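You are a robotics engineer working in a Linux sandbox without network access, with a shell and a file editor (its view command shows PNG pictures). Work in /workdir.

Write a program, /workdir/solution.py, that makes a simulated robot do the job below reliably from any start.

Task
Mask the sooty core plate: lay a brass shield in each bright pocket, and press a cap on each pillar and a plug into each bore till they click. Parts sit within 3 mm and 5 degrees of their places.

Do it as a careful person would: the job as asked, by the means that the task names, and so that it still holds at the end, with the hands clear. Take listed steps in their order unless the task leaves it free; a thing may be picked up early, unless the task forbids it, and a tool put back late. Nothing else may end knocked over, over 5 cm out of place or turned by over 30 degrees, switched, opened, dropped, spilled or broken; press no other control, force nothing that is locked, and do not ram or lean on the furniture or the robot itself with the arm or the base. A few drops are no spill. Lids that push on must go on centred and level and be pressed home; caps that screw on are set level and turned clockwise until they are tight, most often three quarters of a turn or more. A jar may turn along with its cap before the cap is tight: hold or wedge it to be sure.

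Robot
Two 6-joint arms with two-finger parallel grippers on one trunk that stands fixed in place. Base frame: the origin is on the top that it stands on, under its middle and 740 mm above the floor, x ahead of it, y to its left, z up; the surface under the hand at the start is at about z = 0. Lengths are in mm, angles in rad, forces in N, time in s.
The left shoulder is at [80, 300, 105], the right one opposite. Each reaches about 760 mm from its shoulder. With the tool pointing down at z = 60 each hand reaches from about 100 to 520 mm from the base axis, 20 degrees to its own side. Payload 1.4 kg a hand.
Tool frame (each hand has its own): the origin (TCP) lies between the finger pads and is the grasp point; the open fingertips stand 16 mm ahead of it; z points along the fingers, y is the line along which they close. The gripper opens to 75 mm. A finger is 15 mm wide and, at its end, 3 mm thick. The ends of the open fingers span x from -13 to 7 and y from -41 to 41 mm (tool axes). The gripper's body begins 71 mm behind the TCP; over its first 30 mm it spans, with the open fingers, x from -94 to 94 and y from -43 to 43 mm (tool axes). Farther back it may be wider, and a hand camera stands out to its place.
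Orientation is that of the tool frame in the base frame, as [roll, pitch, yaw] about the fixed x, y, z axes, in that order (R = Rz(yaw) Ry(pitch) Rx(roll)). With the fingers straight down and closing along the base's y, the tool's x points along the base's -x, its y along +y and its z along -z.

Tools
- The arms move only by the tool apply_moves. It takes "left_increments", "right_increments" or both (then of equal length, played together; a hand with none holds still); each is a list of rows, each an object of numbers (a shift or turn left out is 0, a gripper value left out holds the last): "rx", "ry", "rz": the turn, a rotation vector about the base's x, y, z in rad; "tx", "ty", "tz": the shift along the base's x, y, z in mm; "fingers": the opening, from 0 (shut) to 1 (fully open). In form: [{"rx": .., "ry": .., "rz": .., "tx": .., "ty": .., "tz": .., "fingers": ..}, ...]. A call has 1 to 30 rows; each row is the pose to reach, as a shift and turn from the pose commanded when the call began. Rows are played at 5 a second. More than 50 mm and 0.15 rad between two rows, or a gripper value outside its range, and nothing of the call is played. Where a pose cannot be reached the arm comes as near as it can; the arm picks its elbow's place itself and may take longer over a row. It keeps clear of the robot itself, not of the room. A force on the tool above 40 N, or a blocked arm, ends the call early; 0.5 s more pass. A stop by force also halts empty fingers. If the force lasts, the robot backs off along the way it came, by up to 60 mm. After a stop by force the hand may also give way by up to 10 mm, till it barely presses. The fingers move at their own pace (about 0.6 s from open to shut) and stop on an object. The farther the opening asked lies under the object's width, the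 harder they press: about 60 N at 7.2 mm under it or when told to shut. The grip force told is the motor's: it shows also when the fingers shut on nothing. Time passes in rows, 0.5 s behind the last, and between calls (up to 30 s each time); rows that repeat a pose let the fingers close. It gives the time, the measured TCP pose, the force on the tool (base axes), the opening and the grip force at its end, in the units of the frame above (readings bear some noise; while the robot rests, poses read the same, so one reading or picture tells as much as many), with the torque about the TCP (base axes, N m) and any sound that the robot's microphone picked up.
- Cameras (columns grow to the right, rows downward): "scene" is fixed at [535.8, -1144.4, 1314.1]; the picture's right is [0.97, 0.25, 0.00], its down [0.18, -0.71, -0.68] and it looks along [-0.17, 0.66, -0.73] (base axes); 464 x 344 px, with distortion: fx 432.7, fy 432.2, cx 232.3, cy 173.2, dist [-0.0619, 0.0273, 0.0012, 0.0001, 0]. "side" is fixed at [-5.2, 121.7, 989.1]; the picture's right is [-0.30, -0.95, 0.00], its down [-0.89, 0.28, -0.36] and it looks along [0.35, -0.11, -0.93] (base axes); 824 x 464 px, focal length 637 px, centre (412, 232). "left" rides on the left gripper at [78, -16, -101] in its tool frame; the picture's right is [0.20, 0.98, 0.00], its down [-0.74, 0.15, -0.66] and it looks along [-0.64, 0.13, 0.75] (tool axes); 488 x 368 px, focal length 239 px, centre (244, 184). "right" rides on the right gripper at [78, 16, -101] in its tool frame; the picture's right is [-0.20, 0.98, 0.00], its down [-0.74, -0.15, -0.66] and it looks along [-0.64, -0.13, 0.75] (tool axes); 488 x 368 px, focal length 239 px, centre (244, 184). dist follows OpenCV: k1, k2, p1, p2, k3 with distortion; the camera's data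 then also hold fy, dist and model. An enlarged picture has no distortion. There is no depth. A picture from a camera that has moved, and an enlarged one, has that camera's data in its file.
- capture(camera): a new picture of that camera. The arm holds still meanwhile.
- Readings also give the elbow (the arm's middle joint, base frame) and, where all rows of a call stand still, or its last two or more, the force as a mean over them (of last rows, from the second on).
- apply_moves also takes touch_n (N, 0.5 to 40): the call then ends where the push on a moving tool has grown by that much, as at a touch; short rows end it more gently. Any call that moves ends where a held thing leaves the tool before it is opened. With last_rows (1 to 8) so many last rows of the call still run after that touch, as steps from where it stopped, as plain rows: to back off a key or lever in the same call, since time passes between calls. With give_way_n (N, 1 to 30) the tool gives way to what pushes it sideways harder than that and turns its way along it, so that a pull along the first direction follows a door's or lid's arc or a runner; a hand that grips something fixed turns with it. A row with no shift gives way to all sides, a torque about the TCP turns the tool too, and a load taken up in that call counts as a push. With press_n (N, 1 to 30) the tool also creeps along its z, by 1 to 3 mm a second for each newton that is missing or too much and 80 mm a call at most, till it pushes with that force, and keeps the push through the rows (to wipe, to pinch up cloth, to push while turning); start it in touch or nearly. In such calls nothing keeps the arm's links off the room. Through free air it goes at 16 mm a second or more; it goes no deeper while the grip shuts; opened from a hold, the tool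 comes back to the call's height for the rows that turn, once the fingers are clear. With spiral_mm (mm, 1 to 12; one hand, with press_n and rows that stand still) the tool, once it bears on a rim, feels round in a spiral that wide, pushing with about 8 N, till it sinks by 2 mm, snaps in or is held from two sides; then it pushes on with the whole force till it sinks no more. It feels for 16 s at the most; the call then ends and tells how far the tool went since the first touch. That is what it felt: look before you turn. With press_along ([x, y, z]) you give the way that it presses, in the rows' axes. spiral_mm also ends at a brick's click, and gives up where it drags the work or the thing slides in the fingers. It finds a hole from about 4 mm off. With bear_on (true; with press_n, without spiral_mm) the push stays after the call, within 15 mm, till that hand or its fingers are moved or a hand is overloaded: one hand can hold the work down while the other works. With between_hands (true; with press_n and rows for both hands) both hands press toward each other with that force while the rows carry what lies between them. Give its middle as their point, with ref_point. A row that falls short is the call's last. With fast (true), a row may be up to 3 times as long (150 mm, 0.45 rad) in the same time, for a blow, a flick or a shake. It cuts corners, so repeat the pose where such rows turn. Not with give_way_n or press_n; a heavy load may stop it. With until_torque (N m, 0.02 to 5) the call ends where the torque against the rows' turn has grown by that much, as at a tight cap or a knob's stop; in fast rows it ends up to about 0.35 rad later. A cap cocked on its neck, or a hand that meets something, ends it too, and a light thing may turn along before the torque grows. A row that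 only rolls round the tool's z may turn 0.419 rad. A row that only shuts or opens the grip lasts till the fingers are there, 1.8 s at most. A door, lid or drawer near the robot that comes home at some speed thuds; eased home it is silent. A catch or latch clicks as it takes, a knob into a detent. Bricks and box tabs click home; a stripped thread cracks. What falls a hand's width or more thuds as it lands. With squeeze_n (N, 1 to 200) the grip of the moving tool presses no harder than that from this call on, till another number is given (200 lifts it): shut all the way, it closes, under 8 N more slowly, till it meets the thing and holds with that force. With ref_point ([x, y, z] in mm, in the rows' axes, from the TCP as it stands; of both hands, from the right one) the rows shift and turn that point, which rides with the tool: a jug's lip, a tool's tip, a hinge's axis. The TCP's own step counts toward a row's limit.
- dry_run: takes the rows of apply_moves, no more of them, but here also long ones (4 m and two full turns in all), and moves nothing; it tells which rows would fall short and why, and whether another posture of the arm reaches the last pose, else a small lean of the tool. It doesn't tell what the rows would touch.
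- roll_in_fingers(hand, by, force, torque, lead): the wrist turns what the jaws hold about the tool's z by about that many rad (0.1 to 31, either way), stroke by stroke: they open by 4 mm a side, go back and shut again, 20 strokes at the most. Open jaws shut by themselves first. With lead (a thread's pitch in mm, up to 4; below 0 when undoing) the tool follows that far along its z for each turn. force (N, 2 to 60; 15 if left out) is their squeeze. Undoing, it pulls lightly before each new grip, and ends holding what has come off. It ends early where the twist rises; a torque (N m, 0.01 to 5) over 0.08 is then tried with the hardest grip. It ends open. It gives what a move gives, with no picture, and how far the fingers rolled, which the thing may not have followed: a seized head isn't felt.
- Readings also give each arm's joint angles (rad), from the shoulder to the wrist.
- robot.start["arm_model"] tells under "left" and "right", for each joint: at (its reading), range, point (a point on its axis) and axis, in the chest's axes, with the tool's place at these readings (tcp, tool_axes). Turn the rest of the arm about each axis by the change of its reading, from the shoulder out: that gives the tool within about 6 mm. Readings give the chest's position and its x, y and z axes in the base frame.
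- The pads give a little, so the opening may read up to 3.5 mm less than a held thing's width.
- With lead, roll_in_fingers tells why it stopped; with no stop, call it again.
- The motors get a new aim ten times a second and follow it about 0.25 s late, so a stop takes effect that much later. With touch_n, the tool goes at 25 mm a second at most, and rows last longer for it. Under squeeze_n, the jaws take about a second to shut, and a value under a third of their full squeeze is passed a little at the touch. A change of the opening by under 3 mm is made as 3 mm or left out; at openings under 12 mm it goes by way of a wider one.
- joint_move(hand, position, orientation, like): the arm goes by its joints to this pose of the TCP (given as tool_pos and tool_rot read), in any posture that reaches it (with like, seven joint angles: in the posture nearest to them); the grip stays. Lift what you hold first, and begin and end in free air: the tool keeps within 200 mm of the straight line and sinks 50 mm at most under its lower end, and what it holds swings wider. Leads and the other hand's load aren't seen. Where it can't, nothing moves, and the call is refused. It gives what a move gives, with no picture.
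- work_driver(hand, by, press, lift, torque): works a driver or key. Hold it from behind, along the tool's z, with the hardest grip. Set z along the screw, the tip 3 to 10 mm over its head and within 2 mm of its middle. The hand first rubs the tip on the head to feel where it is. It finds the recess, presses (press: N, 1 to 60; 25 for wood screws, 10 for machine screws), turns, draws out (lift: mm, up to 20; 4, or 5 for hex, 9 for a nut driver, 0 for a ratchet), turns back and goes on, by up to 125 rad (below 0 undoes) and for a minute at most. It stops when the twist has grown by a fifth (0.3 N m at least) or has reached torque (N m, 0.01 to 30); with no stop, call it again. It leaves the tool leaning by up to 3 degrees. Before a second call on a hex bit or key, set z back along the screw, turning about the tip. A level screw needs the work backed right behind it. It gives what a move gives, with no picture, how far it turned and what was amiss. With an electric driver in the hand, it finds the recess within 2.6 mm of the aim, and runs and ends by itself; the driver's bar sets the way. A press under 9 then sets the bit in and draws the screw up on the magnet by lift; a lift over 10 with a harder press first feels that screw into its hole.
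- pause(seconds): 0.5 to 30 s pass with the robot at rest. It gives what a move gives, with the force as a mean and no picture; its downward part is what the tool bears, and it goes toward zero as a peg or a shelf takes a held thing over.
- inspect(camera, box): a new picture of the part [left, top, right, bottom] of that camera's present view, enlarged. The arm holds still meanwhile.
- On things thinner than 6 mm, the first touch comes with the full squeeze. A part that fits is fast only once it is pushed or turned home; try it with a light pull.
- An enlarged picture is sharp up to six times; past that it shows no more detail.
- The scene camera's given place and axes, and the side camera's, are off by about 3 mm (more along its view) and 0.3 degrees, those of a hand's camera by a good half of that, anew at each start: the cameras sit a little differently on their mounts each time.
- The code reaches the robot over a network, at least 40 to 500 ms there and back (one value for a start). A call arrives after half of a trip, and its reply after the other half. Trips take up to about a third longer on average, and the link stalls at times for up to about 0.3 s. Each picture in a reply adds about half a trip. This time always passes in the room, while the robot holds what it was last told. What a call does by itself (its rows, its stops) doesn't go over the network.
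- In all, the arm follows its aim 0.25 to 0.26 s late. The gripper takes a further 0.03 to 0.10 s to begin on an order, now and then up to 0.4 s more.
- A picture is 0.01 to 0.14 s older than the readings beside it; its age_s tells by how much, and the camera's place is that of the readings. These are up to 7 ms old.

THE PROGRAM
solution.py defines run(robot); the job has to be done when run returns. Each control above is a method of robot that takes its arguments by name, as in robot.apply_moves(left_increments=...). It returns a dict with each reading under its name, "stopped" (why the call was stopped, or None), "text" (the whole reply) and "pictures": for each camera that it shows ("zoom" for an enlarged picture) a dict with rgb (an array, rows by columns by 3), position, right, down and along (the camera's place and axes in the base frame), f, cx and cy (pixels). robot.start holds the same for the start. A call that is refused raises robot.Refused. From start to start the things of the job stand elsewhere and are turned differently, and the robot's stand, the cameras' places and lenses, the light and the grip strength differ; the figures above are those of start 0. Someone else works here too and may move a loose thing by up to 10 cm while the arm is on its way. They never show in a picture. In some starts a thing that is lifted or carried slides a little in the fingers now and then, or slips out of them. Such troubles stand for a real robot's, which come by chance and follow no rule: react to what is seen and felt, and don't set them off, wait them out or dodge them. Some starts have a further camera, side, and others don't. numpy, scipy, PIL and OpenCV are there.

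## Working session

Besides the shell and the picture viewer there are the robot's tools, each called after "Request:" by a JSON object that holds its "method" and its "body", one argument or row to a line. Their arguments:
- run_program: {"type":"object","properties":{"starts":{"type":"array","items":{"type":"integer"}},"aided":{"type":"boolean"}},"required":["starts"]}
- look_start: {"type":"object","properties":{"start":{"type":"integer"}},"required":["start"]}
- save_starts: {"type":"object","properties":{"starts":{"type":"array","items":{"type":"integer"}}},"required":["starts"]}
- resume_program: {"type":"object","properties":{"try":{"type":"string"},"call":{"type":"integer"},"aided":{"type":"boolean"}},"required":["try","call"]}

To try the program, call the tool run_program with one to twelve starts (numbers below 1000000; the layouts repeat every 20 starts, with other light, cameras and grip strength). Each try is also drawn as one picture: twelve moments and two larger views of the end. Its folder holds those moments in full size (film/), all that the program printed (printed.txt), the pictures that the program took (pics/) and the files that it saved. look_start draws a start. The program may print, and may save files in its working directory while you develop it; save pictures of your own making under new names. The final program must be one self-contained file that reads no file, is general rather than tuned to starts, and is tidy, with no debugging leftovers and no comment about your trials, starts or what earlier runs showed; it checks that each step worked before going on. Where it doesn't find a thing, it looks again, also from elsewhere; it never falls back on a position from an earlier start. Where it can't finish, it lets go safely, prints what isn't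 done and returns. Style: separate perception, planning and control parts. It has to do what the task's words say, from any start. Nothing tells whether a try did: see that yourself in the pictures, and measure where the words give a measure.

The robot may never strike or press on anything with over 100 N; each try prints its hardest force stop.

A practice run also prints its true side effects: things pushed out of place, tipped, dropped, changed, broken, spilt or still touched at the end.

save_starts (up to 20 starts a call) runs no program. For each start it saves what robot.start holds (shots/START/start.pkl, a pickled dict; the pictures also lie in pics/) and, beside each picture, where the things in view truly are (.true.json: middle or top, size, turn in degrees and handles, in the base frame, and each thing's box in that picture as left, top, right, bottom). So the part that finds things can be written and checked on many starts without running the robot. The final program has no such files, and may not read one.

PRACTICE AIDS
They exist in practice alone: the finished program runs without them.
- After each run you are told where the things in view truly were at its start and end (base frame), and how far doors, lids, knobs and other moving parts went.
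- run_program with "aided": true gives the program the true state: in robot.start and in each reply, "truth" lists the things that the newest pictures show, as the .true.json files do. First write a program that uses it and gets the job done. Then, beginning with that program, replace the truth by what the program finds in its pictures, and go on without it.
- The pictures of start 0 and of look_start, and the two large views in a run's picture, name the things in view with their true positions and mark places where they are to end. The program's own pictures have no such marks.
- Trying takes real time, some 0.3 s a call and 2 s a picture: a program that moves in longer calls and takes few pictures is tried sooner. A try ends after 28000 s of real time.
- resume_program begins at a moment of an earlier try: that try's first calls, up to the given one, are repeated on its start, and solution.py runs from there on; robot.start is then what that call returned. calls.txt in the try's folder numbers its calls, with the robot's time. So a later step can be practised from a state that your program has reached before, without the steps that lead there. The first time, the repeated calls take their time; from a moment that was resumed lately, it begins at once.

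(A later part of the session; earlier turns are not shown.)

View /workdir/v/scenes.png

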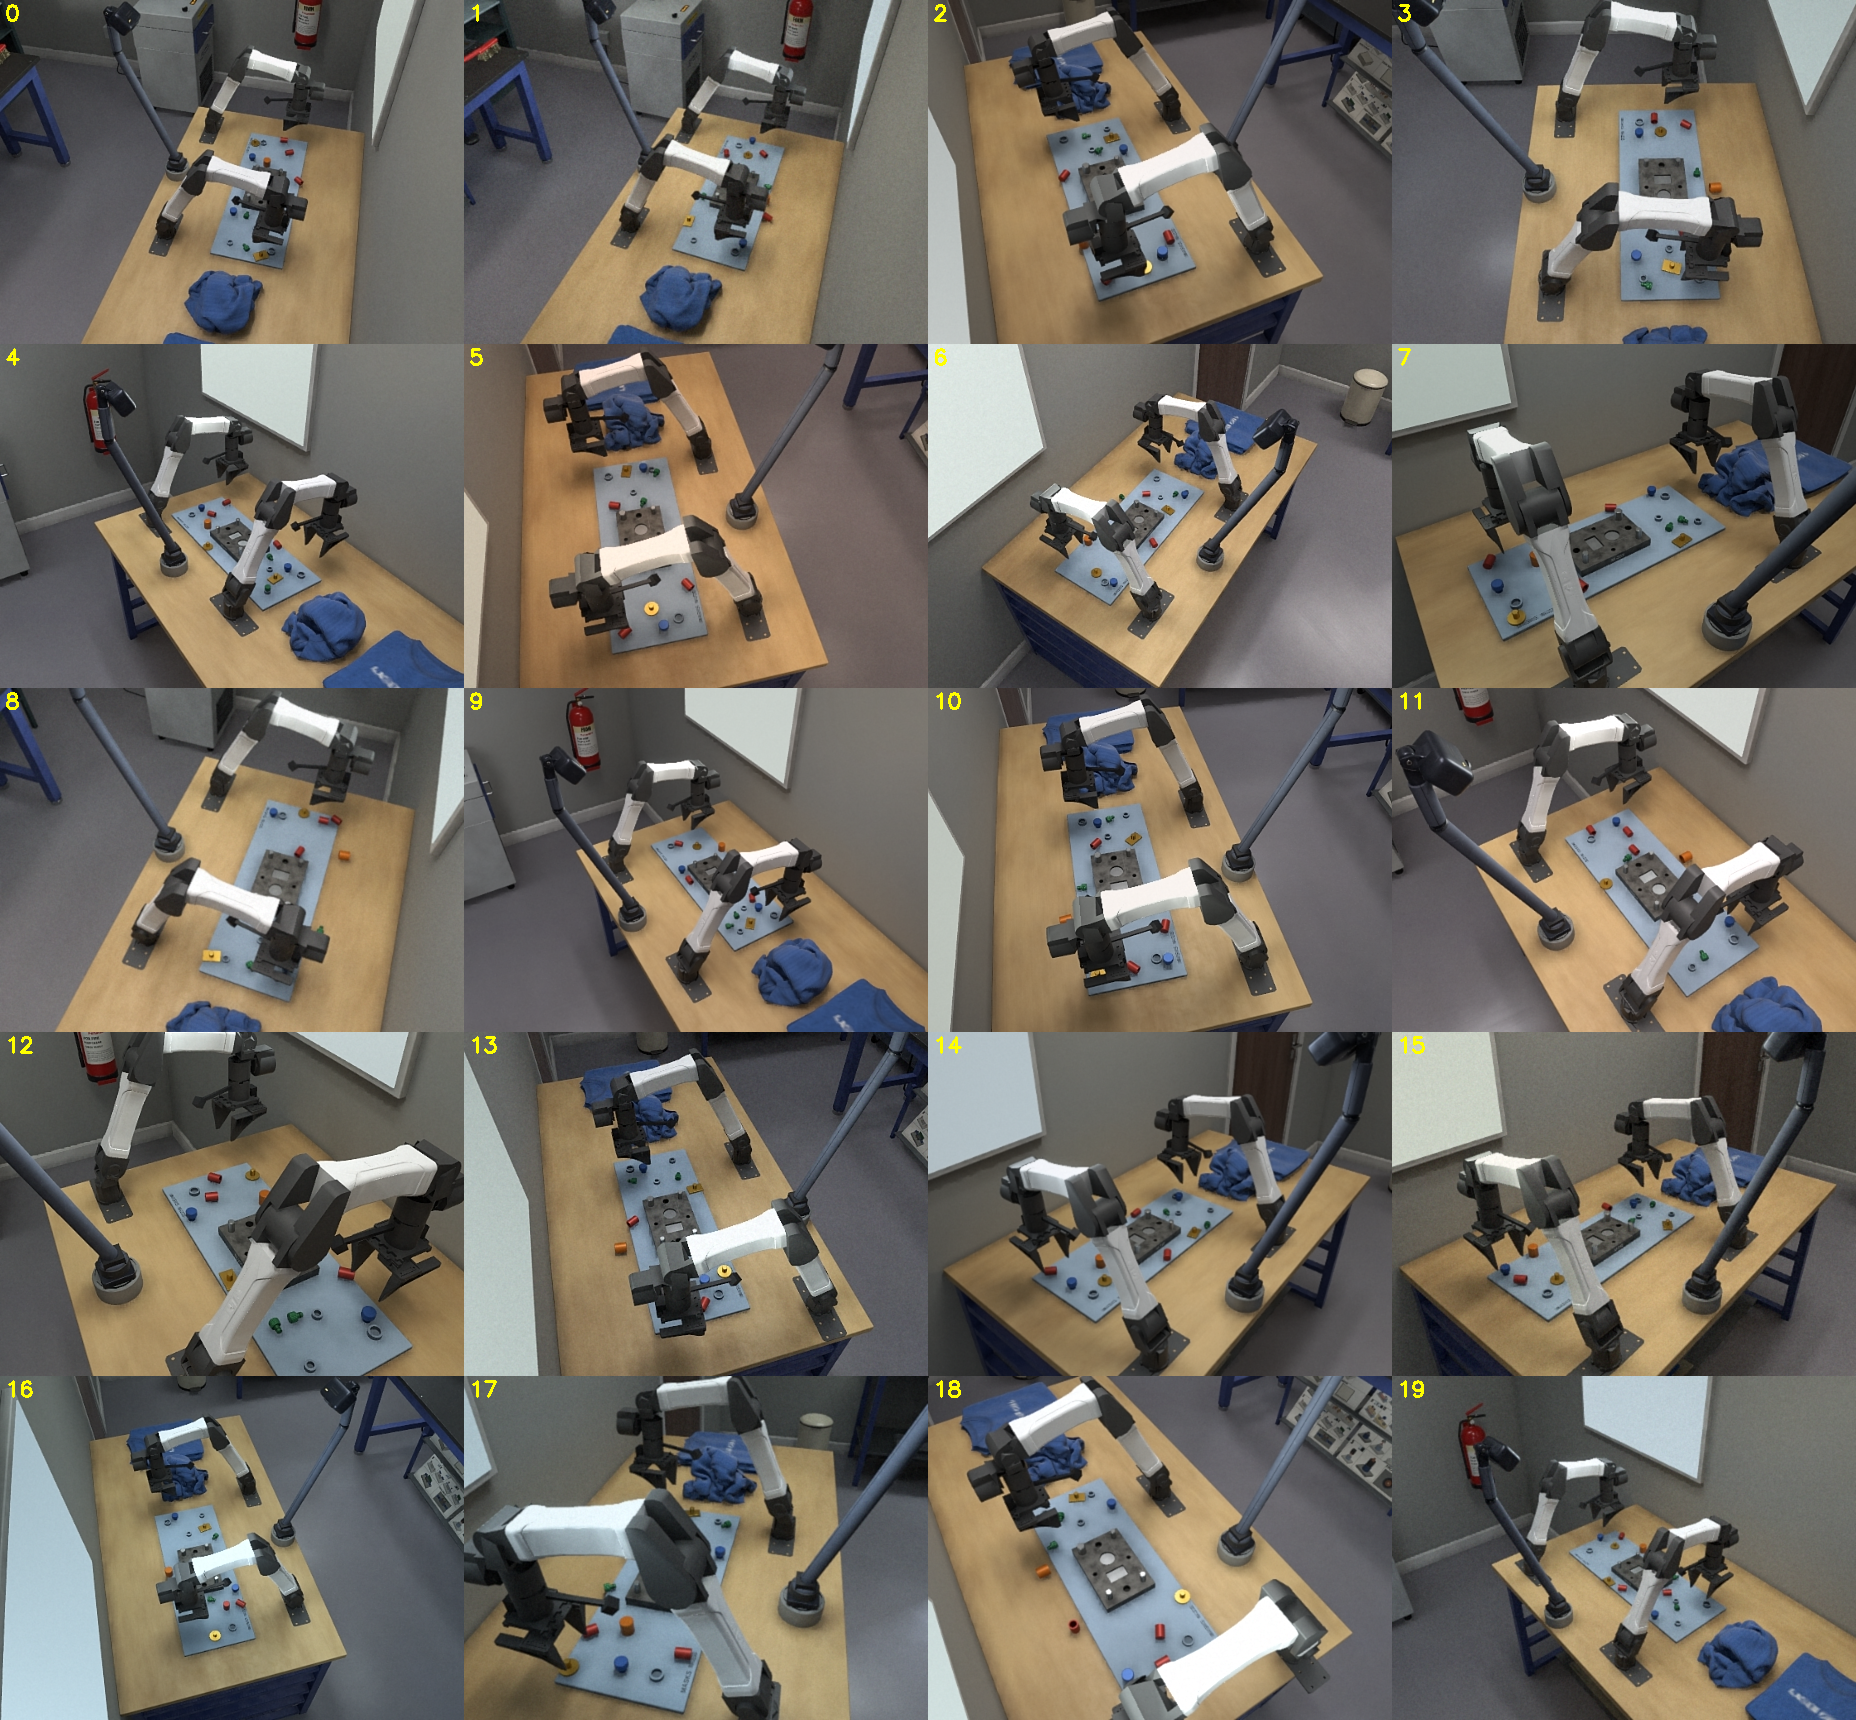

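View /workdir/v/a.png

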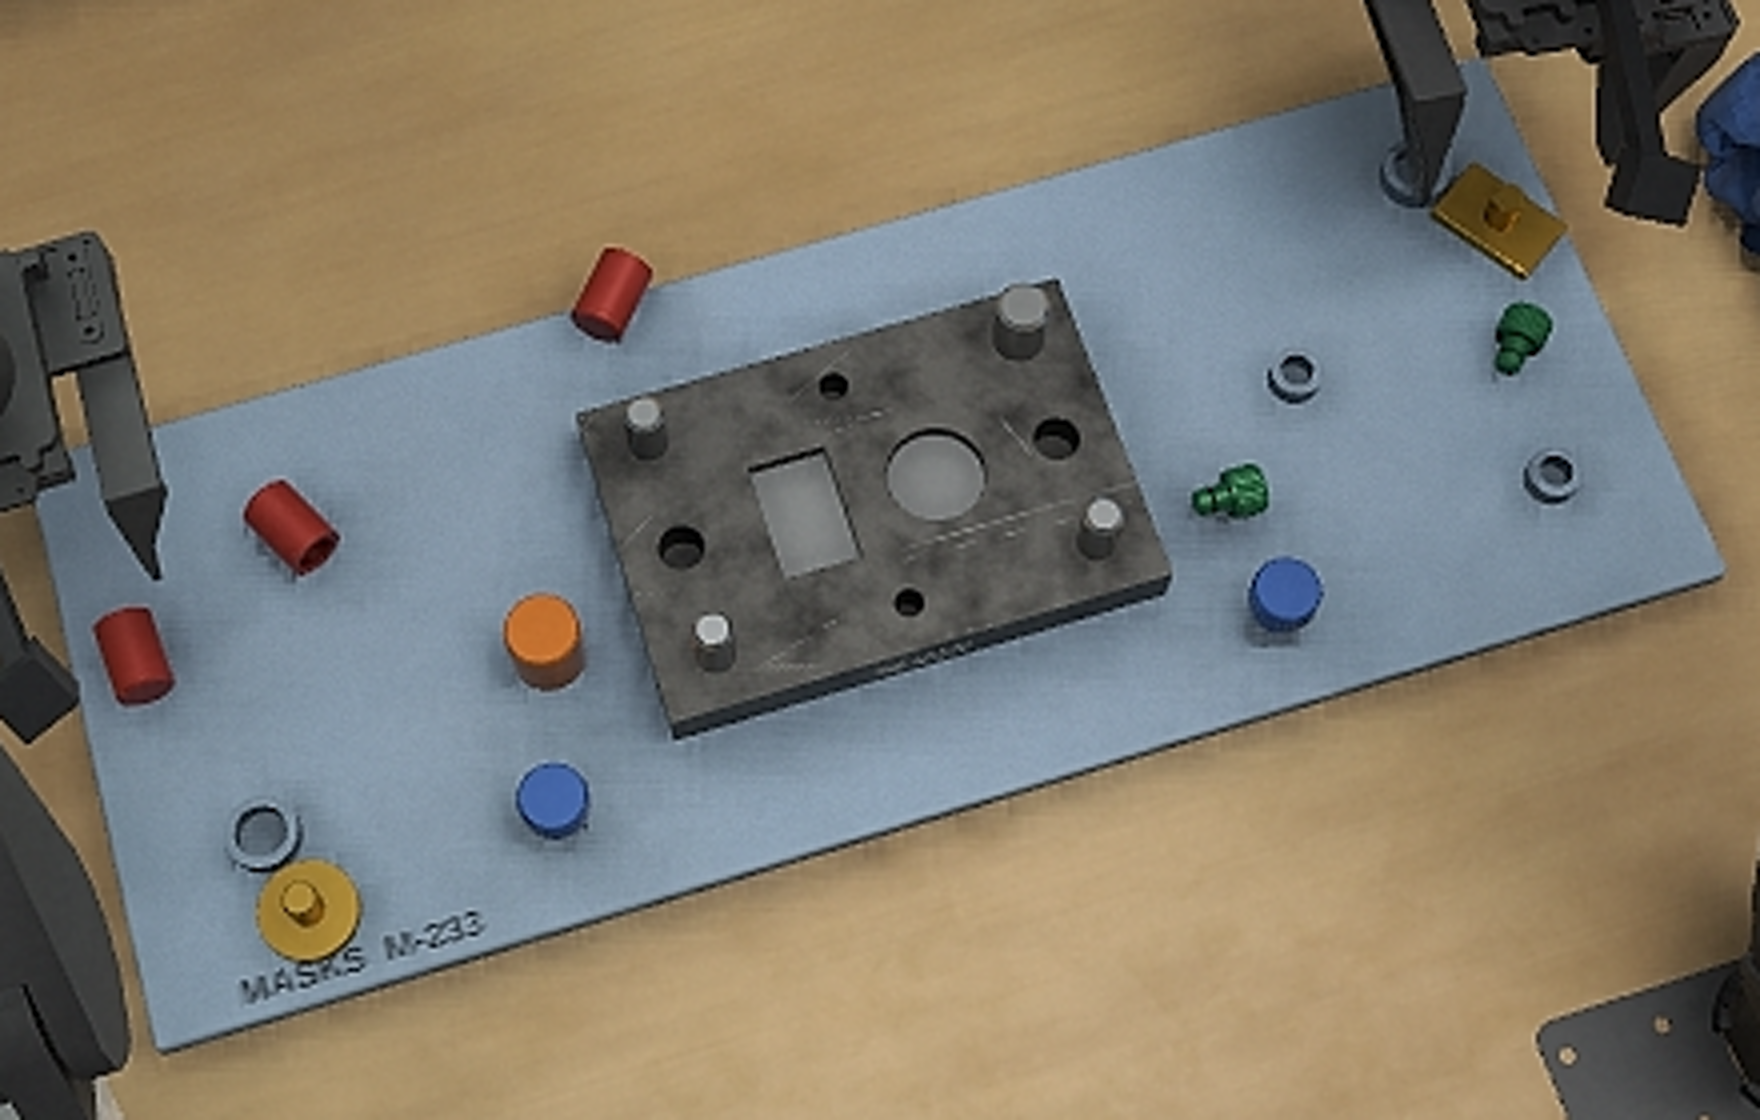

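```bash
cd /workdir; sed -n '101,300p' layouts.txt | sed 's/\.0//g; s/ pillar//; s/ bore//' | cut -c1-230
```

```text
    blue t-shirt [343, -421, 46] None None None None
    folded blue t-shirt [381, -699, 29] [286, 372, 20] -89 0 [20, 39]
    folded blue t-shirt [398, -694, 9] [286, 372, 20] -91 0 [-4, 22]
    large plug [374, 369, 27] [27, 27, 29] 24 0 [12, 41]
    large plug [485, -166, 27] [27, 27, 29] -91 0 [12, 41]
    oblong shield [266, -104, 25] [32, 50, 25] -172 0 [12, 37]
    cap [274, 204, 24] [24, 24, 33] -168 90 [12, 36]
    cap [470, 358, 24] [24, 24, 33] 10 90 [12, 36]
    cap [489, -18, 24] [24, 24, 33] -116 90 [12, 36]
    round shield [275, 364, 25] [40, 40, 25] -24 0 [12, 37]
    small plug [325, -159, 22] [20, 20, 29] -156 90 [12, 32]
    small plug [325, -109, 22] [20, 20, 29] -54 90 [12, 32]
    sooty core plate [372, 80, 39] [210, 140, 54] -90 0 [12, 66]
    wide cap [410, 255, 29] [30, 30, 33] -34 0 [12, 45]
== 8 {'scene': ((344, 464), 432.7, [466, -695.7, 1174.4], True), 'right': ((368, 488), 238.9, [322.6, -279.7, 223], False), 'left': ((368, 488), 238.9, [320.7, 280.2, 217.7], False), 'side': ((464, 824), 473.4, [587.4, 101.7, 994.
    blue kit board [372, -20, 11] [660, 260, 22] -90 0 [0, 22]
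    blue t-shirt [343, -521, 46] None None None None
    large plug [280, 241, 27] [27, 27, 29] 28 0 [12, 41]
    large plug [468, -267, 27] [27, 27, 29] -80 0 [12, 41]
    oblong shield [262, -300, 25] [32, 50, 25] 107 0 [12, 37]
    cap [404, 118, 24] [24, 24, 33] 170 90 [12, 36]
    cap [449, 270, 24] [24, 24, 33] 179 90 [12, 36]
    cap [490, 286, 24] [24, 24, 33] -137 90 [12, 36]
    round shield [378, 285, 25] [40, 40, 25] 162 0 [12, 37]
    small plug [376, -296, 22] [20, 20, 29] -57 90 [12, 32]
    small plug [531, -121, 10] [20, 20, 29] -2 90 [-3, 23]
    sooty core plate [372, -20, 39] [210, 140, 54] -90 0 [12, 66]
    wide cap [544, 159, 15] [30, 30, 33] 97 90 [-3, 32]
== 9 {'scene': ((344, 464), 432.7, [-317.3, -1014.7, 1200.4], True), 'right': ((368, 488), 238.9, [323.2, -279.6, 223], False), 'left': ((368, 488), 238.9, [321, 280.3, 218.5], False), 'side': ((464, 824), 637.4, [216.5, 46.4, 992
    blue kit board [372, 30, 11] [660, 260, 22] -90 0 [0, 22]
    blue t-shirt [343, -471, 46] None None None None
    large plug [274, 130, 27] [27, 27, 29] -102 0 [12, 41]
    large plug [418, -193, 27] [27, 27, 29] -70 0 [12, 41]
    oblong shield [355, -232, 25] [32, 50, 25] -43 0 [12, 37]
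    cap [273, 66, 24] [24, 24, 33] -3 90 [10, 38]
    cap [345, 288, 24] [24, 24, 33] 40 90 [7, 41]
    cap [429, -138, 24] [24, 24, 33] -29 90 [8, 40]
    round shield [409, 241, 25] [40, 40, 25] -113 0 [12, 37]
    small plug [283, -209, 22] [20, 20, 29] 74 90 [12, 32]
    small plug [331, -176, 22] [20, 20, 29] -15 90 [10, 34]
    sooty core plate [372, 30, 39] [210, 140, 54] -90 0 [12, 66]
    wide cap [490, 171, 29] [30, 30, 33] -41 0 [12, 45]
== 10 {'scene': ((344, 464), 432.7, [412.3, 756.6, 1073.3], True), 'right': ((368, 488), 238.9, [322.3, -279.7, 224.5], False), 'left': ((368, 488), 238.9, [322.6, 279, 218.3], False), 'side': ((464, 824), 593.7, [23.6, 39, 968.7]
    blue kit board [372, -20, 11] [660, 260, 22] -90 0 [0, 22]
    blue t-shirt [343, -521, 46] None None None None
    large plug [284, 265, 27] [27, 27, 29] 115 0 [12, 41]
    large plug [402, -266, 27] [27, 27, 29] 112 0 [12, 41]
    oblong shield [296, -183, 25] [32, 50, 25] -54 0 [12, 37]
    cap [269, 163, 24] [24, 24, 33] -85 90 [12, 36]
    cap [378, 266, 24] [24, 24, 33] 111 90 [12, 36]
    cap [419, -181, 24] [24, 24, 33] 19 90 [12, 36]
    round shield [470, 265, 25] [40, 40, 25] -172 0 [12, 37]
    small plug [357, -286, 22] [20, 20, 29] -153 90 [12, 32]
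    small plug [481, -20, 22] [20, 20, 29] -4 90 [12, 32]
    sooty core plate [372, -20, 39] [210, 140, 54] -90 0 [12, 66]
    wide cap [538, 81, 15] [30, 30, 33] 95 90 [-5, 35]
== 11 {'scene': ((344, 464), 432.7, [-172.6, -621.1, 1093.1], True), 'right': ((368, 488), 238.9, [321.5, -280.4, 225.2], False), 'left': ((368, 488), 238.9, [320.1, 278.8, 219.3], False), 'side': ((464, 824), 532.8, [314, 19.4, 1
    blue kit board [322, -20, 11] [660, 260, 22] -90 0 [0, 22]
    blue t-shirt [293, -521, 46] None None None None
    large plug [369, 261, 27] [27, 27, 29] 120 0 [12, 41]
    large plug [423, -249, 27] [27, 27, 29] -73 0 [12, 41]
    oblong shield [232, -183, 25] [32, 50, 25] 113 0 [12, 37]
    cap [279, 279, 24] [24, 24, 33] -151 90 [12, 36]
    cap [351, 127, 24] [24, 24, 33] -24 90 [12, 36]
    cap [379, 204, 24] [24, 24, 33] 13 90 [12, 36]
    round shield [207, 67, 25] [40, 40, 25] 63 0 [12, 37]
    small plug [297, -285, 22] [20, 20, 29] 61 90 [12, 32]
    small plug [312, 111, 22] [20, 20, 29] -145 90 [12, 32]
    sooty core plate [322, -20, 39] [210, 140, 54] -90 0 [12, 66]
    wide cap [478, 16, 15] [30, 30, 33] -91 90 [-3, 33]
== 12 {'scene': ((344, 464), 432.7, [-47.2, -624.1, 749.4], True), 'right': ((368, 488), 238.9, [324.4, -279.5, 221.6], False), 'left': ((368, 488), 238.9, [320.8, 279.2, 217.5], False), 'side': ((464, 824), 614.7, [92.1, 94.2, 10
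    blue kit board [322, -70, 11] [660, 260, 22] -90 0 [0, 22]
    blue t-shirt [293, -571, 46] None None None None
    large plug [216, 110, 27] [27, 27, 29] -30 0 [12, 41]
    large plug [409, -313, 27] [27, 27, 29] -165 0 [12, 41]
    oblong shield [213, -103, 25] [32, 50, 25] -4 0 [12, 37]
    cap [290, 153, 24] [24, 24, 33] -7 90 [12, 36]
    cap [331, 220, 24] [24, 24, 33] 1 90 [12, 36]
    cap [439, -207, 24] [24, 24, 33] 91 90 [12, 36]
    round shield [432, 192, 25] [40, 40, 25] -166 0 [12, 37]
    small plug [239, -249, 22] [20, 20, 29] -91 90 [12, 32]
    small plug [284, -247, 22] [20, 20, 29] -7 90 [12, 32]
    sooty core plate [322, -70, 39] [210, 140, 54] -90 0 [12, 66]
    wide cap [406, 82, 29] [30, 30, 33] 8 0 [12, 45]
== 13 {'scene': ((344, 464), 432.7, [538.8, 743.6, 1057], True), 'right': ((368, 488), 238.9, [322.5, -279.2, 223.2], False), 'left': ((368, 488), 238.9, [321.1, 280.5, 217.1], False), 'side': ((464, 824), 544.2, [216.7, 176.1, 99
    blue kit board [372, -70, 11] [660, 260, 22] -90 0 [0, 22]
    blue t-shirt [343, -571, 46] None None None None
    large plug [339, 156, 27] [27, 27, 29] -147 0 [12, 41]
    large plug [409, -323, 27] [27, 27, 29] -18 0 [12, 41]
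    oblong shield [264, -194, 25] [32, 50, 25] -87 0 [12, 37]
    cap [361, 221, 24] [24, 24, 33] -137 90 [12, 36]
    cap [447, 164, 24] [24, 24, 33] 154 90 [12, 36]
    cap [487, -108, 24] [24, 24, 33] 90 90 [12, 36]
    round shield [274, 136, 25] [40, 40, 25] 37 0 [12, 37]
    small plug [303, -261, 22] [20, 20, 29] -110 90 [12, 32]
    small plug [456, -282, 22] [20, 20, 29] -16 90 [12, 32]
    sooty core plate [372, -70, 39] [210, 140, 54] -90 0 [12, 66]
    wide cap [539, -28, 15] [30, 30, 33] 86 89 [-4, 33]
== 14 {'scene': ((344, 464), 432.7, [-363.6, 799.9, 823.9], True), 'right': ((368, 488), 238.9, [322.7, -279.6, 222.8], False), 'left': ((368, 488), 238.9, [320, 280.4, 217.6], False), 'side': ((464, 824), 584, [133.2, -142.5, 101
    blue kit board [372, -20, 11] [660, 260, 22] -90 0 [0, 22]
    blue t-shirt [343, -521, 46] None None None None
    large plug [377, 266, 27] [27, 27, 29] 37 0 [12, 41]
    large plug [431, -283, 27] [27, 27, 29] -32 0 [12, 41]
    oblong shield [268, -150, 25] [32, 50, 25] -167 0 [12, 37]
    cap [258, 2, 24] [24, 24, 33] 35 90 [12, 37]
    cap [468, 266, 24] [24, 24, 33] -42 90 [10, 38]
    cap [482, -110, 24] [24, 24, 33] 6 90 [10, 38]
    round shield [326, 193, 25] [40, 40, 25] 116 0 [12, 37]
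    small plug [255, -202, 22] [20, 20, 29] 24 90 [10, 34]
    small plug [404, -181, 22] [20, 20, 29] -120 90 [11, 33]
    sooty core plate [372, -20, 39] [210, 140, 54] -90 0 [12, 66]
    wide cap [386, 150, 29] [30, 30, 33] 159 0 [12, 45]
== 15 {'scene': ((344, 464), 432.7, [-401.7, 778.9, 769.8], True), 'right': ((368, 488), 238.9, [323.1, -280.4, 222.8], False), 'left': ((368, 488), 238.9, [321.7, 278.3, 216.5], False), 'side': ((464, 824), 637.4, [36.9, -42.7, 9
    blue kit board [372, -20, 11] [660, 260, 22] -90 0 [0, 22]
    blue t-shirt [343, -521, 46] None None None None
    large plug [435, -252, 27] [27, 27, 29] -147 0 [12, 41]
    large plug [465, 270, 27] [27, 27, 29] -16 0 [12, 41]
    oblong shield [271, -228, 25] [32, 50, 25] 41 0 [12, 37]
    cap [282, 170, 24] [24, 24, 33] -121 90 [12, 36]
    cap [405, 265, 24] [24, 24, 33] 126 90 [10, 38]
    cap [496, -179, 24] [24, 24, 33] -96 90 [9, 38]
    round shield [336, 195, 25] [40, 40, 25] 162 0 [12, 37]
    small plug [372, -168, 22] [20, 20, 29] -170 90 [12, 32]
    small plug [385, -296, 22] [20, 20, 29] -155 90 [12, 33]
    sooty core plate [372, -20, 39] [210, 140, 54] -90 0 [12, 66]
    wide cap [478, 161, 29] [30, 30, 33] -90 0 [12, 45]
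== 16 {'scene': ((344, 464), 432.7, [489.9, 1014.6, 1442], True), 'right': ((368, 488), 238.9, [323.3, -279.3, 222.7], False), 'left': ((368, 488), 238.9, [322, 279, 216.9], False), 'side': ((464, 824), 530, [173.8, -129.7, 1015.1
    blue kit board [372, 80, 11] [660, 260, 22] -90 0 [0, 22]
    blue t-shirt [343, -421, 46] None None None None
    folded blue t-shirt [381, -699, 29] [286, 372, 20] -89 0 [20, 39]
    folded blue t-shirt [398, -694, 9] [286, 372, 20] -91 0 [-4, 22]
    large plug [261, 203, 27] [27, 27, 29] 52 0 [12, 41]
    large plug [416, -209, 27] [27, 27, 29] -135 0 [12, 41]
    oblong shield [305, -126, 25] [32, 50, 25] 101 0 [12, 37]
    cap [259, 268, 24] [24, 24, 33] -2 90 [12, 36]
    cap [312, 265, 29] [24, 24, 33] -90 0 [12, 45]
    cap [485, 160, 24] [24, 24, 33] -32 90 [12, 36]
    round shield [381, 366, 25] [40, 40, 25] 113 0 [12, 37]
    small plug [276, -63, 22] [20, 20, 29] 39 90 [12, 32]
    small plug [359, 222, 22] [20, 20, 29] 151 90 [12, 32]
    sooty core plate [372, 80, 39] [210, 140, 54] -90 0 [12, 66]
    wide cap [491, 63, 29] [30, 30, 33] 30 0 [12, 45]
== 17 {'scene': ((344, 464), 394.3, [77, 670.6, 672.3], True), 'right': ((368, 488), 238.9, [322.7, -280.5, 223.1], False), 'left': ((368, 488), 238.9, [320.3, 278.7, 217.7], False), 'side': ((464, 824), 512.8, [186.3, 49.9, 1047.
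    blue kit board [322, -20, 11] [660, 260, 22] -90 0 [0, 22]
    blue t-shirt [293, -521, 46] None None None None
    large plug [215, -137, 27] [27, 27, 29] -103 0 [12, 41]
    large plug [332, 253, 27] [27, 27, 29] 156 0 [12, 41]
    oblong shield [339, -324, 25] [32, 50, 25] -72 0 [12, 37]
    cap [224, 195, 24] [24, 24, 33] -84 90 [10, 38]
    cap [432, 186, 24] [24, 24, 33] -48 90 [12, 36]
    cap [468, -105, 17] [24, 24, 33] 22 115 [-4, 38]
    round shield [436, 276, 25] [40, 40, 25] 11 0 [12, 37]
    small plug [225, -277, 22] [20, 20, 29] -42 90 [11, 33]
    small plug [447, 48, 22] [20, 20, 29] 122 90 [10, 34]
    sooty core plate [322, -20, 39] [210, 140, 54] -90 0 [12, 66]
    wide cap [358, 158, 29] [30, 30, 33] -76 0 [12, 45]
== 18 {'scene': ((344, 464), 373.9, [491.5, 384.3, 876.2], True), 'right': ((368, 488), 238.9, [322.7, -279.8, 222.4], False), 'left': ((368, 488), 238.9, [319.9, 279.8, 217.1], False), 'side': ((464, 824), 637.4, [-7.9, 271.9, 13
    blue kit board [322, -120, 11] [660, 260, 22] -90 0 [0, 22]
    blue t-shirt [293, -621, 46] None None None None
    large plug [221, -316, 27] [27, 27, 29] -86 0 [12, 41]
    large plug [426, 151, 27] [27, 27, 29] -90 0 [12, 41]
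    oblong shield [295, -407, 25] [32, 50, 25] -115 0 [12, 37]
    cap [309, 99, 24] [24, 24, 33] 160 90 [12, 36]
    cap [344, 166, 24] [24, 24, 33] -174 90 [12, 36]
    cap [479, -25, 17] [24, 24, 33] 24 180 [0, 33]
    round shield [209, 46, 25] [40, 40, 25] -32 0 [12, 37]
    small plug [370, -355, 22] [20, 20, 29] 75 90 [12, 32]
    small plug [431, -273, 22] [20, 20, 29] 11 90 [12, 32]
    sooty core plate [322, -120, 39] [210, 140, 54] -90 0 [12, 66]
    wide cap [484, -214, 15] [30, 30, 33] 89 90 [-5, 35]
== 19 {'scene': ((344, 464), 432.7, [-514.9, -995.8, 1119.2], True), 'right': ((368, 488), 238.9, [323.4, -279.7, 222.8], False), 'left': ((368, 488), 238.9, [322, 279.6, 217.6], False), 'side': ((464, 824), 616.6, [455.7, -226.8,
    blue kit board [372, -20, 11] [660, 260, 22] -90 0 [0, 22]
    blue t-shirt [343, -521, 46] None None None None
    large plug [259, -222, 27] [27, 27, 29] -97 0 [12, 41]
    large plug [397, 287, 27] [27, 27, 29] 41 0 [12, 41]
    oblong shield [254, 37, 25] [32, 50, 25] -5 0 [12, 37]
    cap [264, -33, 24] [24, 24, 33] 127 90 [12, 36]
    cap [379, -160, 24] [24, 24, 33] -7 90 [12, 36]
    cap [481, 241, 24] [24, 24, 33] 76 90 [12, 36]
    round shield [417, 208, 25] [40, 40, 25] 38 0 [12, 37]
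    small plug [354, -236, 22] [20, 20, 29] 60 90 [12, 32]
    small plug [470, -113, 22] [20, 20, 29] -19 90 [12, 32]
    sooty core plate [372, -20, 39] [210, 140, 54] -90 0 [12, 66]
    wide cap [490, 106, 29] [30, 30, 33] 26 0 [12, 45]
```

```bash
cd /workdir; cat > rect.py <<'E'
import cv2,numpy as np,pickle,json,glob
def proj(p,P):
    d=P-p['position']; z=d@p['along']; x=d@p['right']/z; y=d@p['down']/z
    if 'dist' in p:
        k1,k2,p1,p2,k3=p['dist']; r2=x*x+y*y; g=1+k1*r2+k2*r2*r2+k3*r2**3
        x,y=x*g+2*p1*x*y+p2*(r2+2*x*x),y*g+p1*(r2+2*y*y)+2*p2*x*y
    return np.stack([p['f']*x+p['cx'],p.get('fy',p['f'])*y+p['cy']],-1)
ims=[]
for s in range(20):
    d=pickle.load(open(f'shots/{s}/start.pkl','rb')); p=d['pictures']['side']
    T=json.load(open(f'shots/{s}/pics/000_side.true.json'))['things']
    c=[t for t in T if 'plate' in t['name']][0]['centre']
    Y,X=np.meshgrid(np.arange(360,-360,-1.2)+c[1],np.arange(200,-150,-1.2)+c[0])
    uv=proj(p,np.stack([X,Y,np.full_like(X,30)],-1)).astype(np.float32)
    im=cv2.remap(p['rgb'][...,::-1],uv[...,0]-.5,uv[...,1]-.5,cv2.INTER_CUBIC).copy(); cv2.putText(im,str(s),(5,20),0,0.7,(0,255,255),2); ims.append(im)
ims.append(ims[0]*0)
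cv2.imwrite('v/a.png',np.vstack([np.hstack(ims[i*3:i*3+3]) for i in range(7)]))
E
python3 rect.py
```

```text
(no output)
```

View /workdir/v/a.png

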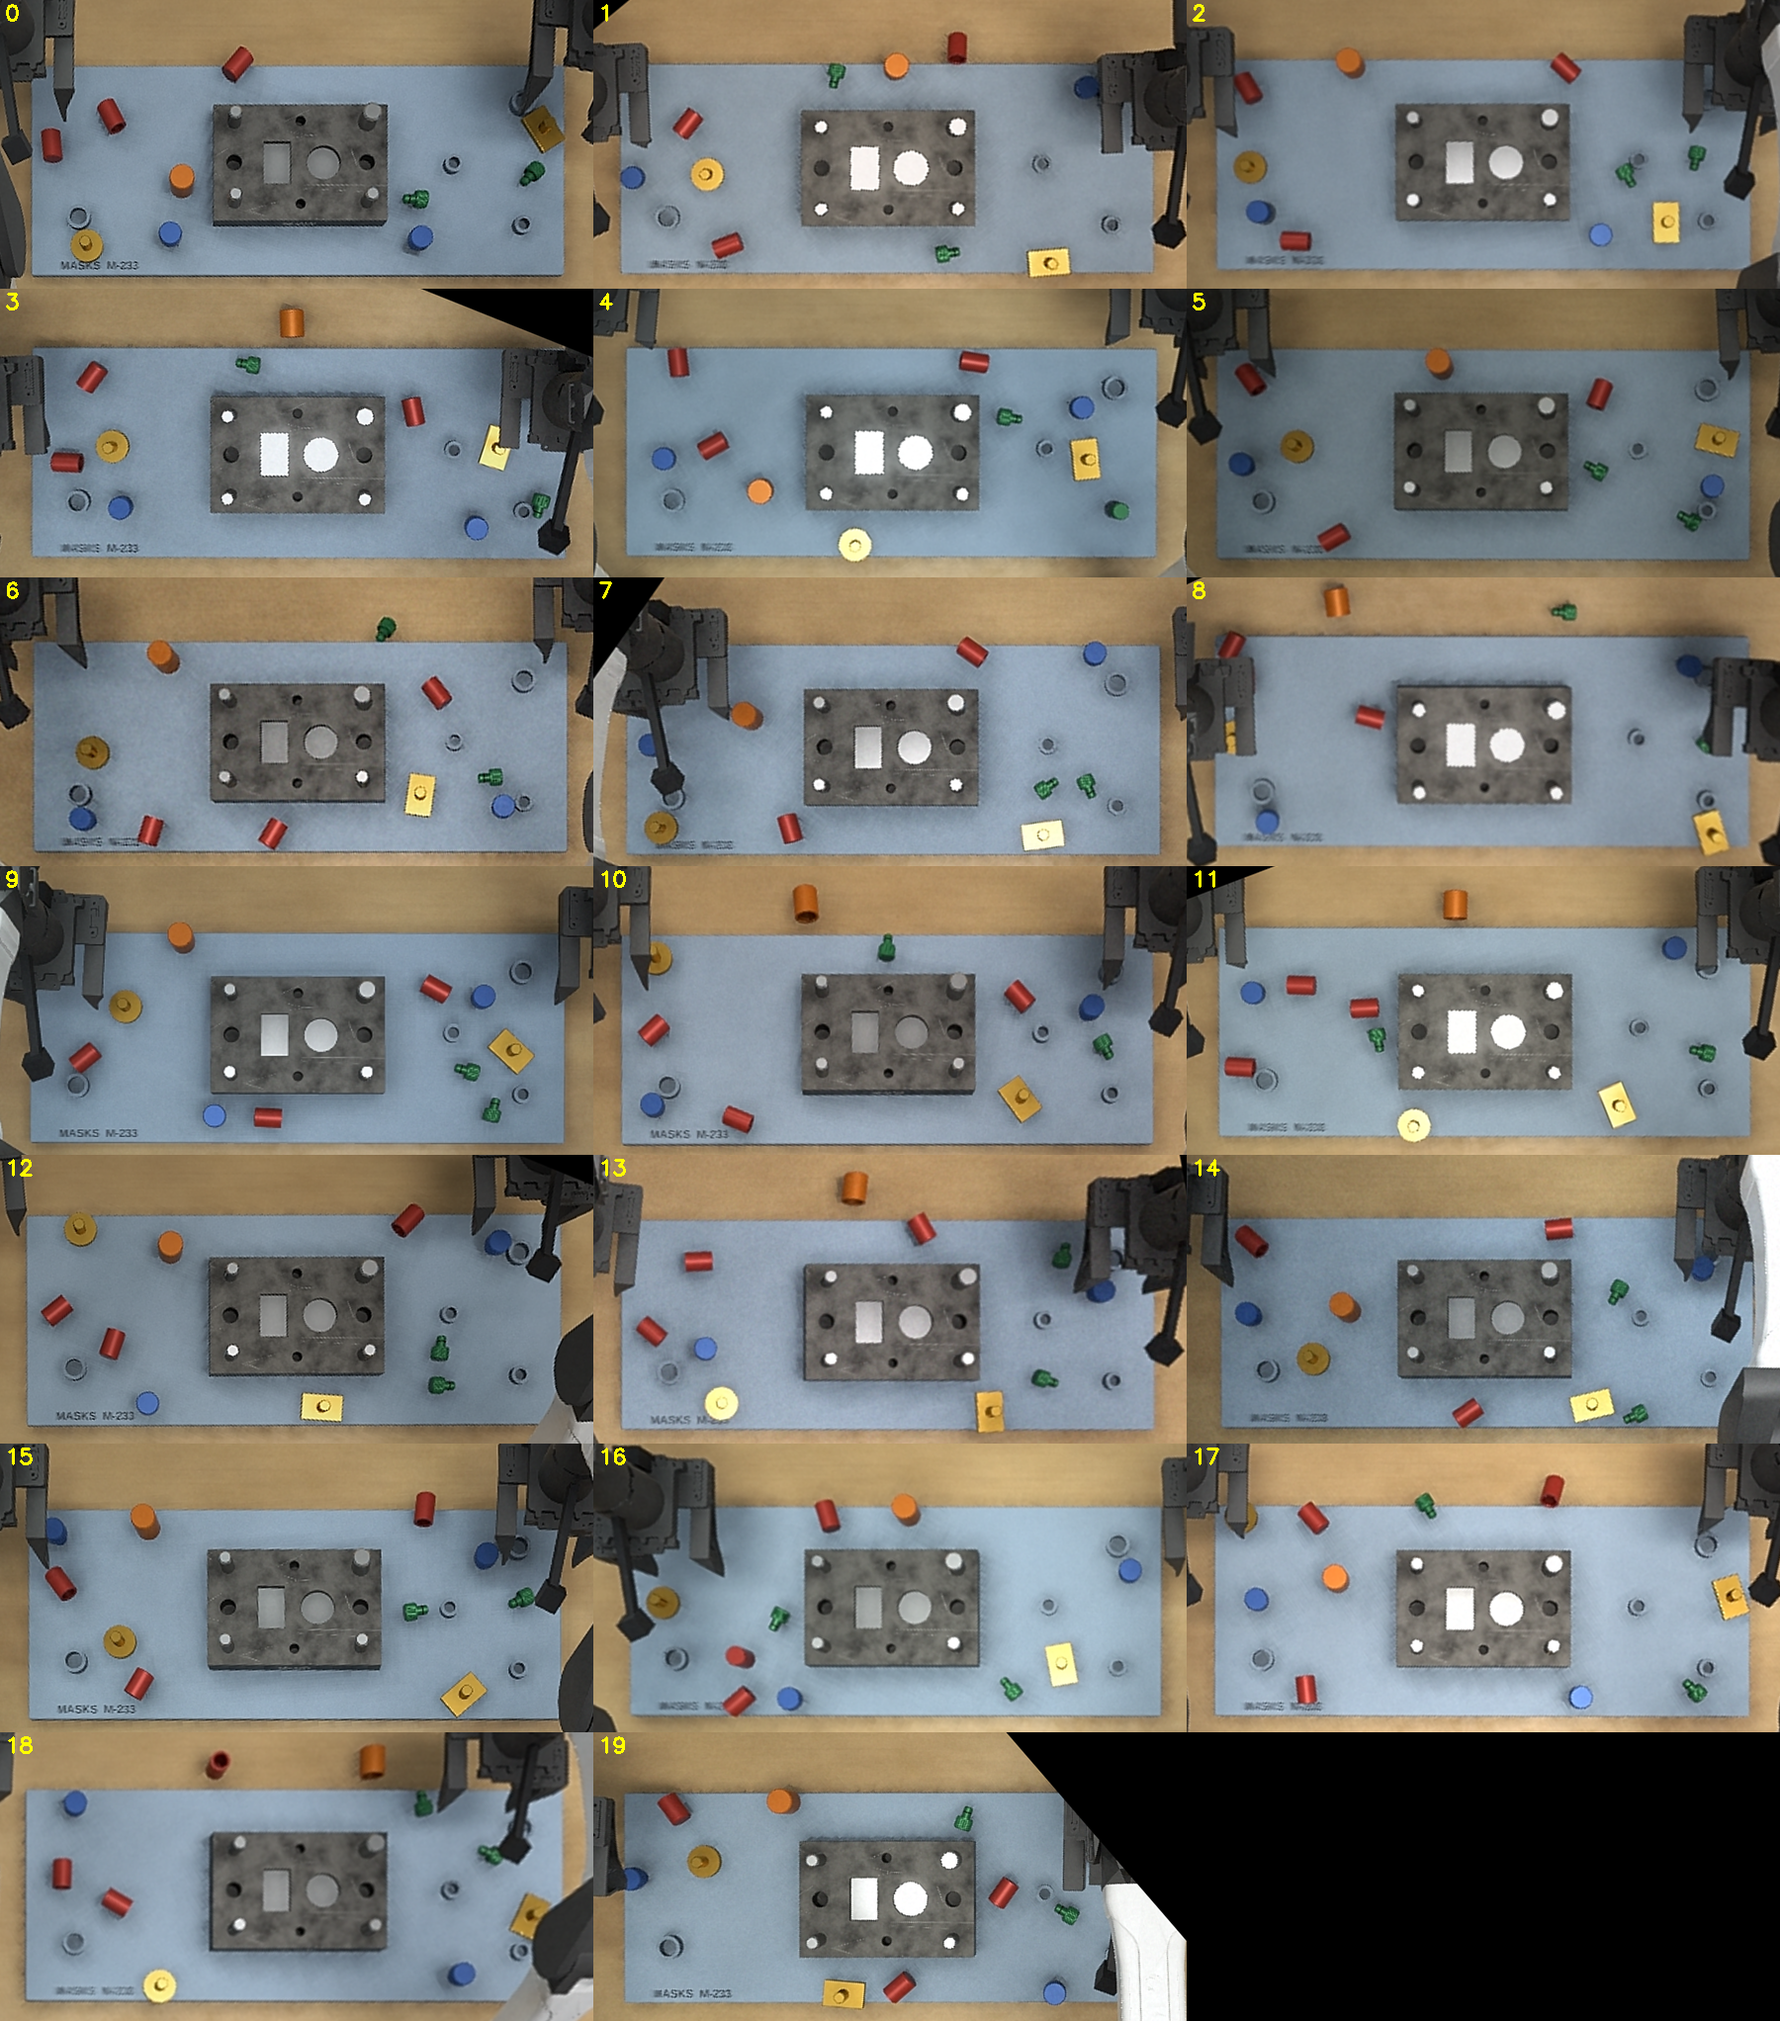

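```bash
cd /workdir; cat > explore_head.py <<'E'
import numpy as np, pickle, time
from scipy.spatial.transform import Rotation as Rot
LOG=[]
def pose(r,h):
    return np.array(r[h+'_tool_pos'],float), Rot.from_euler('xyz',r[h+'_tool_rot']).as_matrix()
DOWN=np.diag([-1.,1,-1])
def Rz(a): return Rot.from_euler('z',a,degrees=True).as_matrix()
def Ry(a): return Rot.from_euler('y',a,degrees=True).as_matrix()
def Rx(a): return Rot.from_euler('x',a,degrees=True).as_matrix()
class X:
    def __init__(s,robot):
        s.r=robot; s.last=robot.start; LOG.append(('start',{},robot.start))
    def call(s,name,**k):
        t=time.time()
        r=getattr(s.r,name)(**k); LOG.append((name,k,r))
        if 'left_tool_pos' in r: s.last=r
        return r
    def go(s,h,p,R,step=30,fingers=None,**k):
        p0,R0=pose(s.last,h); d=np.array(p,float)-p0; w=Rot.from_matrix(R@R0.T).as_rotvec()
        return s.rel(h,d,w,step,fingers,**k)
    def rel(s,h,d,w=(0,0,0),step=30,fingers=None,hold=0,**k):
        d=np.array(d,float); w=np.array(w,float)
        n=int(min(30-hold,max(1,np.ceil(max(np.linalg.norm(d)/step,np.linalg.norm(w)/(0.12*step/30))))))
        rows=[]
        for i in list(range(1,n+1))+[n]*hold:
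            a=i/n; row=dict(zip(['tx','ty','tz','rx','ry','rz'],map(float,[*(d*a),*(w*a)])))
            if fingers is not None: row['fingers']=fingers
            rows.append(row)
        return s.call('apply_moves',**{h+'_increments':rows},**k)
    def show(s,h,tag=''):
        r=s.last; print(tag,r['time_s'],r[h+'_tool_pos'],r[h+'_tool_rot'],'F',r[h+'_force'],'gap',r[h+'_finger_gap'],r[h+'_finger_force'],'q',r[h+'_joint angles'],r['stopped'])
    def save(s): pickle.dump(LOG,open('log.pkl','wb'))
E
cat explore_head.py > solution.py; cat >> solution.py <<'E'
def run(robot):
    x=X(robot)
    r=x.rel('left',[0,0,60]); print(r['text']); print(r.keys(), r['pictures'].keys())
    r=x.call('dry_run',left_increments=[{'tx':400.,'ty':-300.}]); print(r)
    p=[400,-10,130]; R=Rz(-45)@DOWN
    x.go('left',p,R); x.show('left'); x.go('left',p,R); x.show('left')
    r=x.call('capture',camera='left'); print(r['text'], r.keys(), r['pictures'].keys())
    r=x.call('inspect',camera='left',box=[0,0,244,184]); print(r['text'], r.keys(), {k:(v if k!='rgb' else v.shape) for k,v in r['pictures']['zoom'].items()})
    r=x.call('inspect',camera='left',box=[122,0,366,184])
    r=x.call('inspect',camera='left',box=[244,0,488,184])
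    r=x.call('inspect',camera='left',box=[0,0,488,200]); print({k:(v if k!='rgb' else v.shape) for k,v in r['pictures']['zoom'].items()})
    r=x.call('inspect',camera='left',box=[200,50,260,110]); print({k:(v if k!='rgb' else v.shape) for k,v in r['pictures']['zoom'].items()})
    r=x.call('inspect',camera='left',box=[0,0,488,368]); print({k:(v if k!='rgb' else v.shape) for k,v in r['pictures']['zoom'].items()})
    for d in [1,1,1,1,1,1,1,1,-1,-1,-1,-1,-1,-1,-1,-1,-1,-1]:
        x.rel('left',[d,0,0]); x.show('left',d)
    for d in [2,2,2,2,2,2,-2,-2,-2,-2,-2,-2,-2,-2]:
        x.rel('left',[0,0,d]); x.show('left',d)
    r=x.call('pause',seconds=1.0); print(r['text'])
    x.save()
E
```

```text
(no output)
```

Request:
{"method": "run_program", "body": {
  "starts": [0],
  "aided": true
}}

```text
start 0: the program ran to its end; ended at 34 s after 44 calls; force stops 0; side effects: none; picture: runs/002_start0/film.png
truly, at the start (base frame, mm): oblong shield middle [420.0, -321.0, 25.0], turned 122.0 degrees; round shield middle [277.0, 240.0, 25.0], turned -65.0 degrees; pillar cap middle [433.0, 209.0, 24.0], turned -169.0 degrees; pillar cap middle [496.0, 55.0, 24.0], turned -74.0 degrees; pillar cap middle [397.0, 282.0, 24.0], turned 2.0 degrees; wide pillar cap middle [352.0, 123.0, 29.0], turned -102.0 degrees; large bore plug middle [281.0, -165.0, 27.0], turned -93.0 degrees; large bore plug middle [286.0, 137.0, 27.0], turned -38.0 degrees; small bore plug middle [332.0, -162.0, 22.0], turned 89.0 degrees; small bore plug middle [361.0, -303.0, 22.0], turned 136.0 degrees; blue t-shirt middle [343.0, -521.0, 46.0], its own corners (two of the hem, then the upper outer ends) [[386.0, -423.0, 2.0], [367.0, -455.0, 2.0], [303.0, -424.0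, 31.0], [317.0, -425.0, 4.0]], the middle of its top edge [322.0, -580.0, 79.0], 12% lying open; sooty core plate middle [372.0, -20.0, 39.0], turned -90.0 degrees; blue kit board middle [372.0, -20.0, 11.0], turned -90.0 degrees
truly, at the end (base frame, mm): oblong shield middle [420.0, -321.0, 25.0], turned 122.0 degrees; round shield middle [277.0, 240.0, 25.0], turned -65.0 degrees; pillar cap middle [433.0, 209.0, 24.0], turned -169.0 degrees; pillar cap middle [496.0, 55.0, 24.0], turned -74.0 degrees; pillar cap middle [397.0, 282.0, 24.0], turned 2.0 degrees; wide pillar cap middle [352.0, 123.0, 29.0], turned -102.0 degrees; large bore plug middle [281.0, -165.0, 27.0], turned -93.0 degrees; large bore plug middle [286.0, 137.0, 27.0], turned -38.0 degrees; small bore plug middle [332.0, -162.0, 22.0], turned 89.0 degrees; small bore plug middle [361.0, -303.0, 22.0], turned 136.0 degrees; sooty core plate middle [372.0, -20.0, 39.0], turned -90.0 degrees; blue kit board middle [372.0, -20.0, 11.0], turned -90.0 degrees; blue t-shirt middle [343.0, -521.0, 46.0], its own corners (two of the hem, then the upper outer ends) [[386.0, -423.0, 2.0], [367.0, -455.0, 2.0], [303.0, -424.0, 31.0], [317.0, -425.0, 4.0]], the middle of its top edge [322.0, -580.0, 79.0], 12% lying open
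q [0.393, 0.56, 0.0, 1.052, 1.531, 1.559, 0.037] None
2 23.1 [393.7, 157.6, 138.2] [-3.129, -0.004, 2.784] F [2.1, -0.5, 0.9] gap 74.9 0.1 q [0.393, 0.56, 0.0, 1.052, 1.532, 1.559, 0.035] None
2 23.9 [393.5, 157.9, 141.3] [-3.129, 0.009, 2.784] F [6.3, -1.6, 2.6] gap 74.9 0.0 q [0.393, 0.548, 0.0, 1.056, 1.529, 1.56, 0.035] None
2 24.7 [393.3, 157.9, 142.1] [-3.129, 0.009, 2.784] F [2.7, -1.1, 1.6] gap 74.9 0.0 q [0.393, 0.546, 0.0, 1.056, 1.529, 1.559, 0.035] None
2 25.6 [393.1, 158.0, 142.4] [-3.129, 0.009, 2.784] F [-0.9, 0.8, -0.9] gap 74.9 0.1 q [0.393, 0.546, 0.0, 1.056, 1.531, 1.559, 0.037] None
-2 26.4 [393.4, 158.0, 142.4] [-3.129, 0.009, 2.784] F [0.0, -0.5, 0.2] gap 74.9 0.1 q [0.393, 0.546, 0.0, 1.056, 1.529, 1.559, 0.035] None
-2 27.3 [393.4, 158.0, 142.4] [-3.129, 0.01, 2.784] F [2.1, -0.9, 0.7] gap 74.9 0.1 q [0.393, 0.546, 0.0, 1.056, 1.529, 1.559, 0.035] None
-2 28.1 [393.3, 158.8, 141.5] [-3.128, 0.007, 2.786] F [-1.1, -0.2, -0.5] gap 74.9 0.2 q [0.391, 0.546, 0.0, 1.059, 1.529, 1.557, 0.035] None
-2 29.0 [392.5, 158.2, 139.7] [-3.129, 0.004, 2.784] F [3.0, 0.4, 1.5] gap 74.9 0.0 q [0.393, 0.546, 0.0, 1.068, 1.524, 1.559, 0.035] None
-2 29.8 [392.7, 158.4, 138.7] [-3.129, 0.004, 2.784] F [3.0, -0.6, 2.0] gap 74.9 0.0 q [0.393, 0.546, 0.0, 1.073, 1.518, 1.559, 0.035] None
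-2 30.6 [392.6, 158.2, 135.6] [-3.129, 0.002, 2.784] F [3.5, -1.2, 0.7] gap 74.9 0.0 q [0.393, 0.545, 0.0, 1.086, 1.508, 1.559, 0.035] None
-2 31.5 [393.0, 158.1, 133.6] [-3.129, 0.002, 2.784] F [3.2, -1.9, 1.4] gap 74.9 0.1 q [0.393, 0.545, 0.0, 1.094, 1.499, 1.559, 0.035] None
-2 32.3 [393.4, 158.0, 131.4] [-3.129, 0.002, 2.784] F [4.1, -1.5, 1.7] gap 74.9 0.1 q [0.393, 0.545, 0.0, 1.103, 1.491, 1.559, 0.035] None
time_s: 34.0
left_tool_pos: [393.3, 158.0, 131.5]
left_tool_rot: [-3.129, 0.002, 2.784]
left_force: [2.7, -0.8, 1.1]
left_mean force: [2.92, -1.03, 1.22]
left_ft_torque: [-0.03, 0.05, 0.03]
left_finger_gap: 74.9
left_finger_force: 0.0
left_joint angles: [0.393, 0.545, 0.0, 1.103, 1.492, 1.559, 0.035]
left_elbow: [205.0, 240.0, 330.9]
right_tool_pos: [399.5, -295.5, 120.9]
right_tool_rot: [3.13, -0.016, -3.122]
right_force: [-0.1, 0.5, 0.0]
right_mean force: [0.17, 0.02, -0.03]
right_ft_torque: [-0.02, 0.02, -0.02]
right_finger_gap: 74.9
right_finger_force: 0.1
right_joint angles: [0.009, 0.454, 0.0, 1.286, 1.417, 1.559, -0.01]
right_elbow: [196.0, -299.1, 342.0]
chest position: [-0.2, 0.1, 104.9]
chest axes: [[1.0, 0.0, 0.0], [0.0, 1.0, 0.0], [0.0, 0.0, 1.0]]
```

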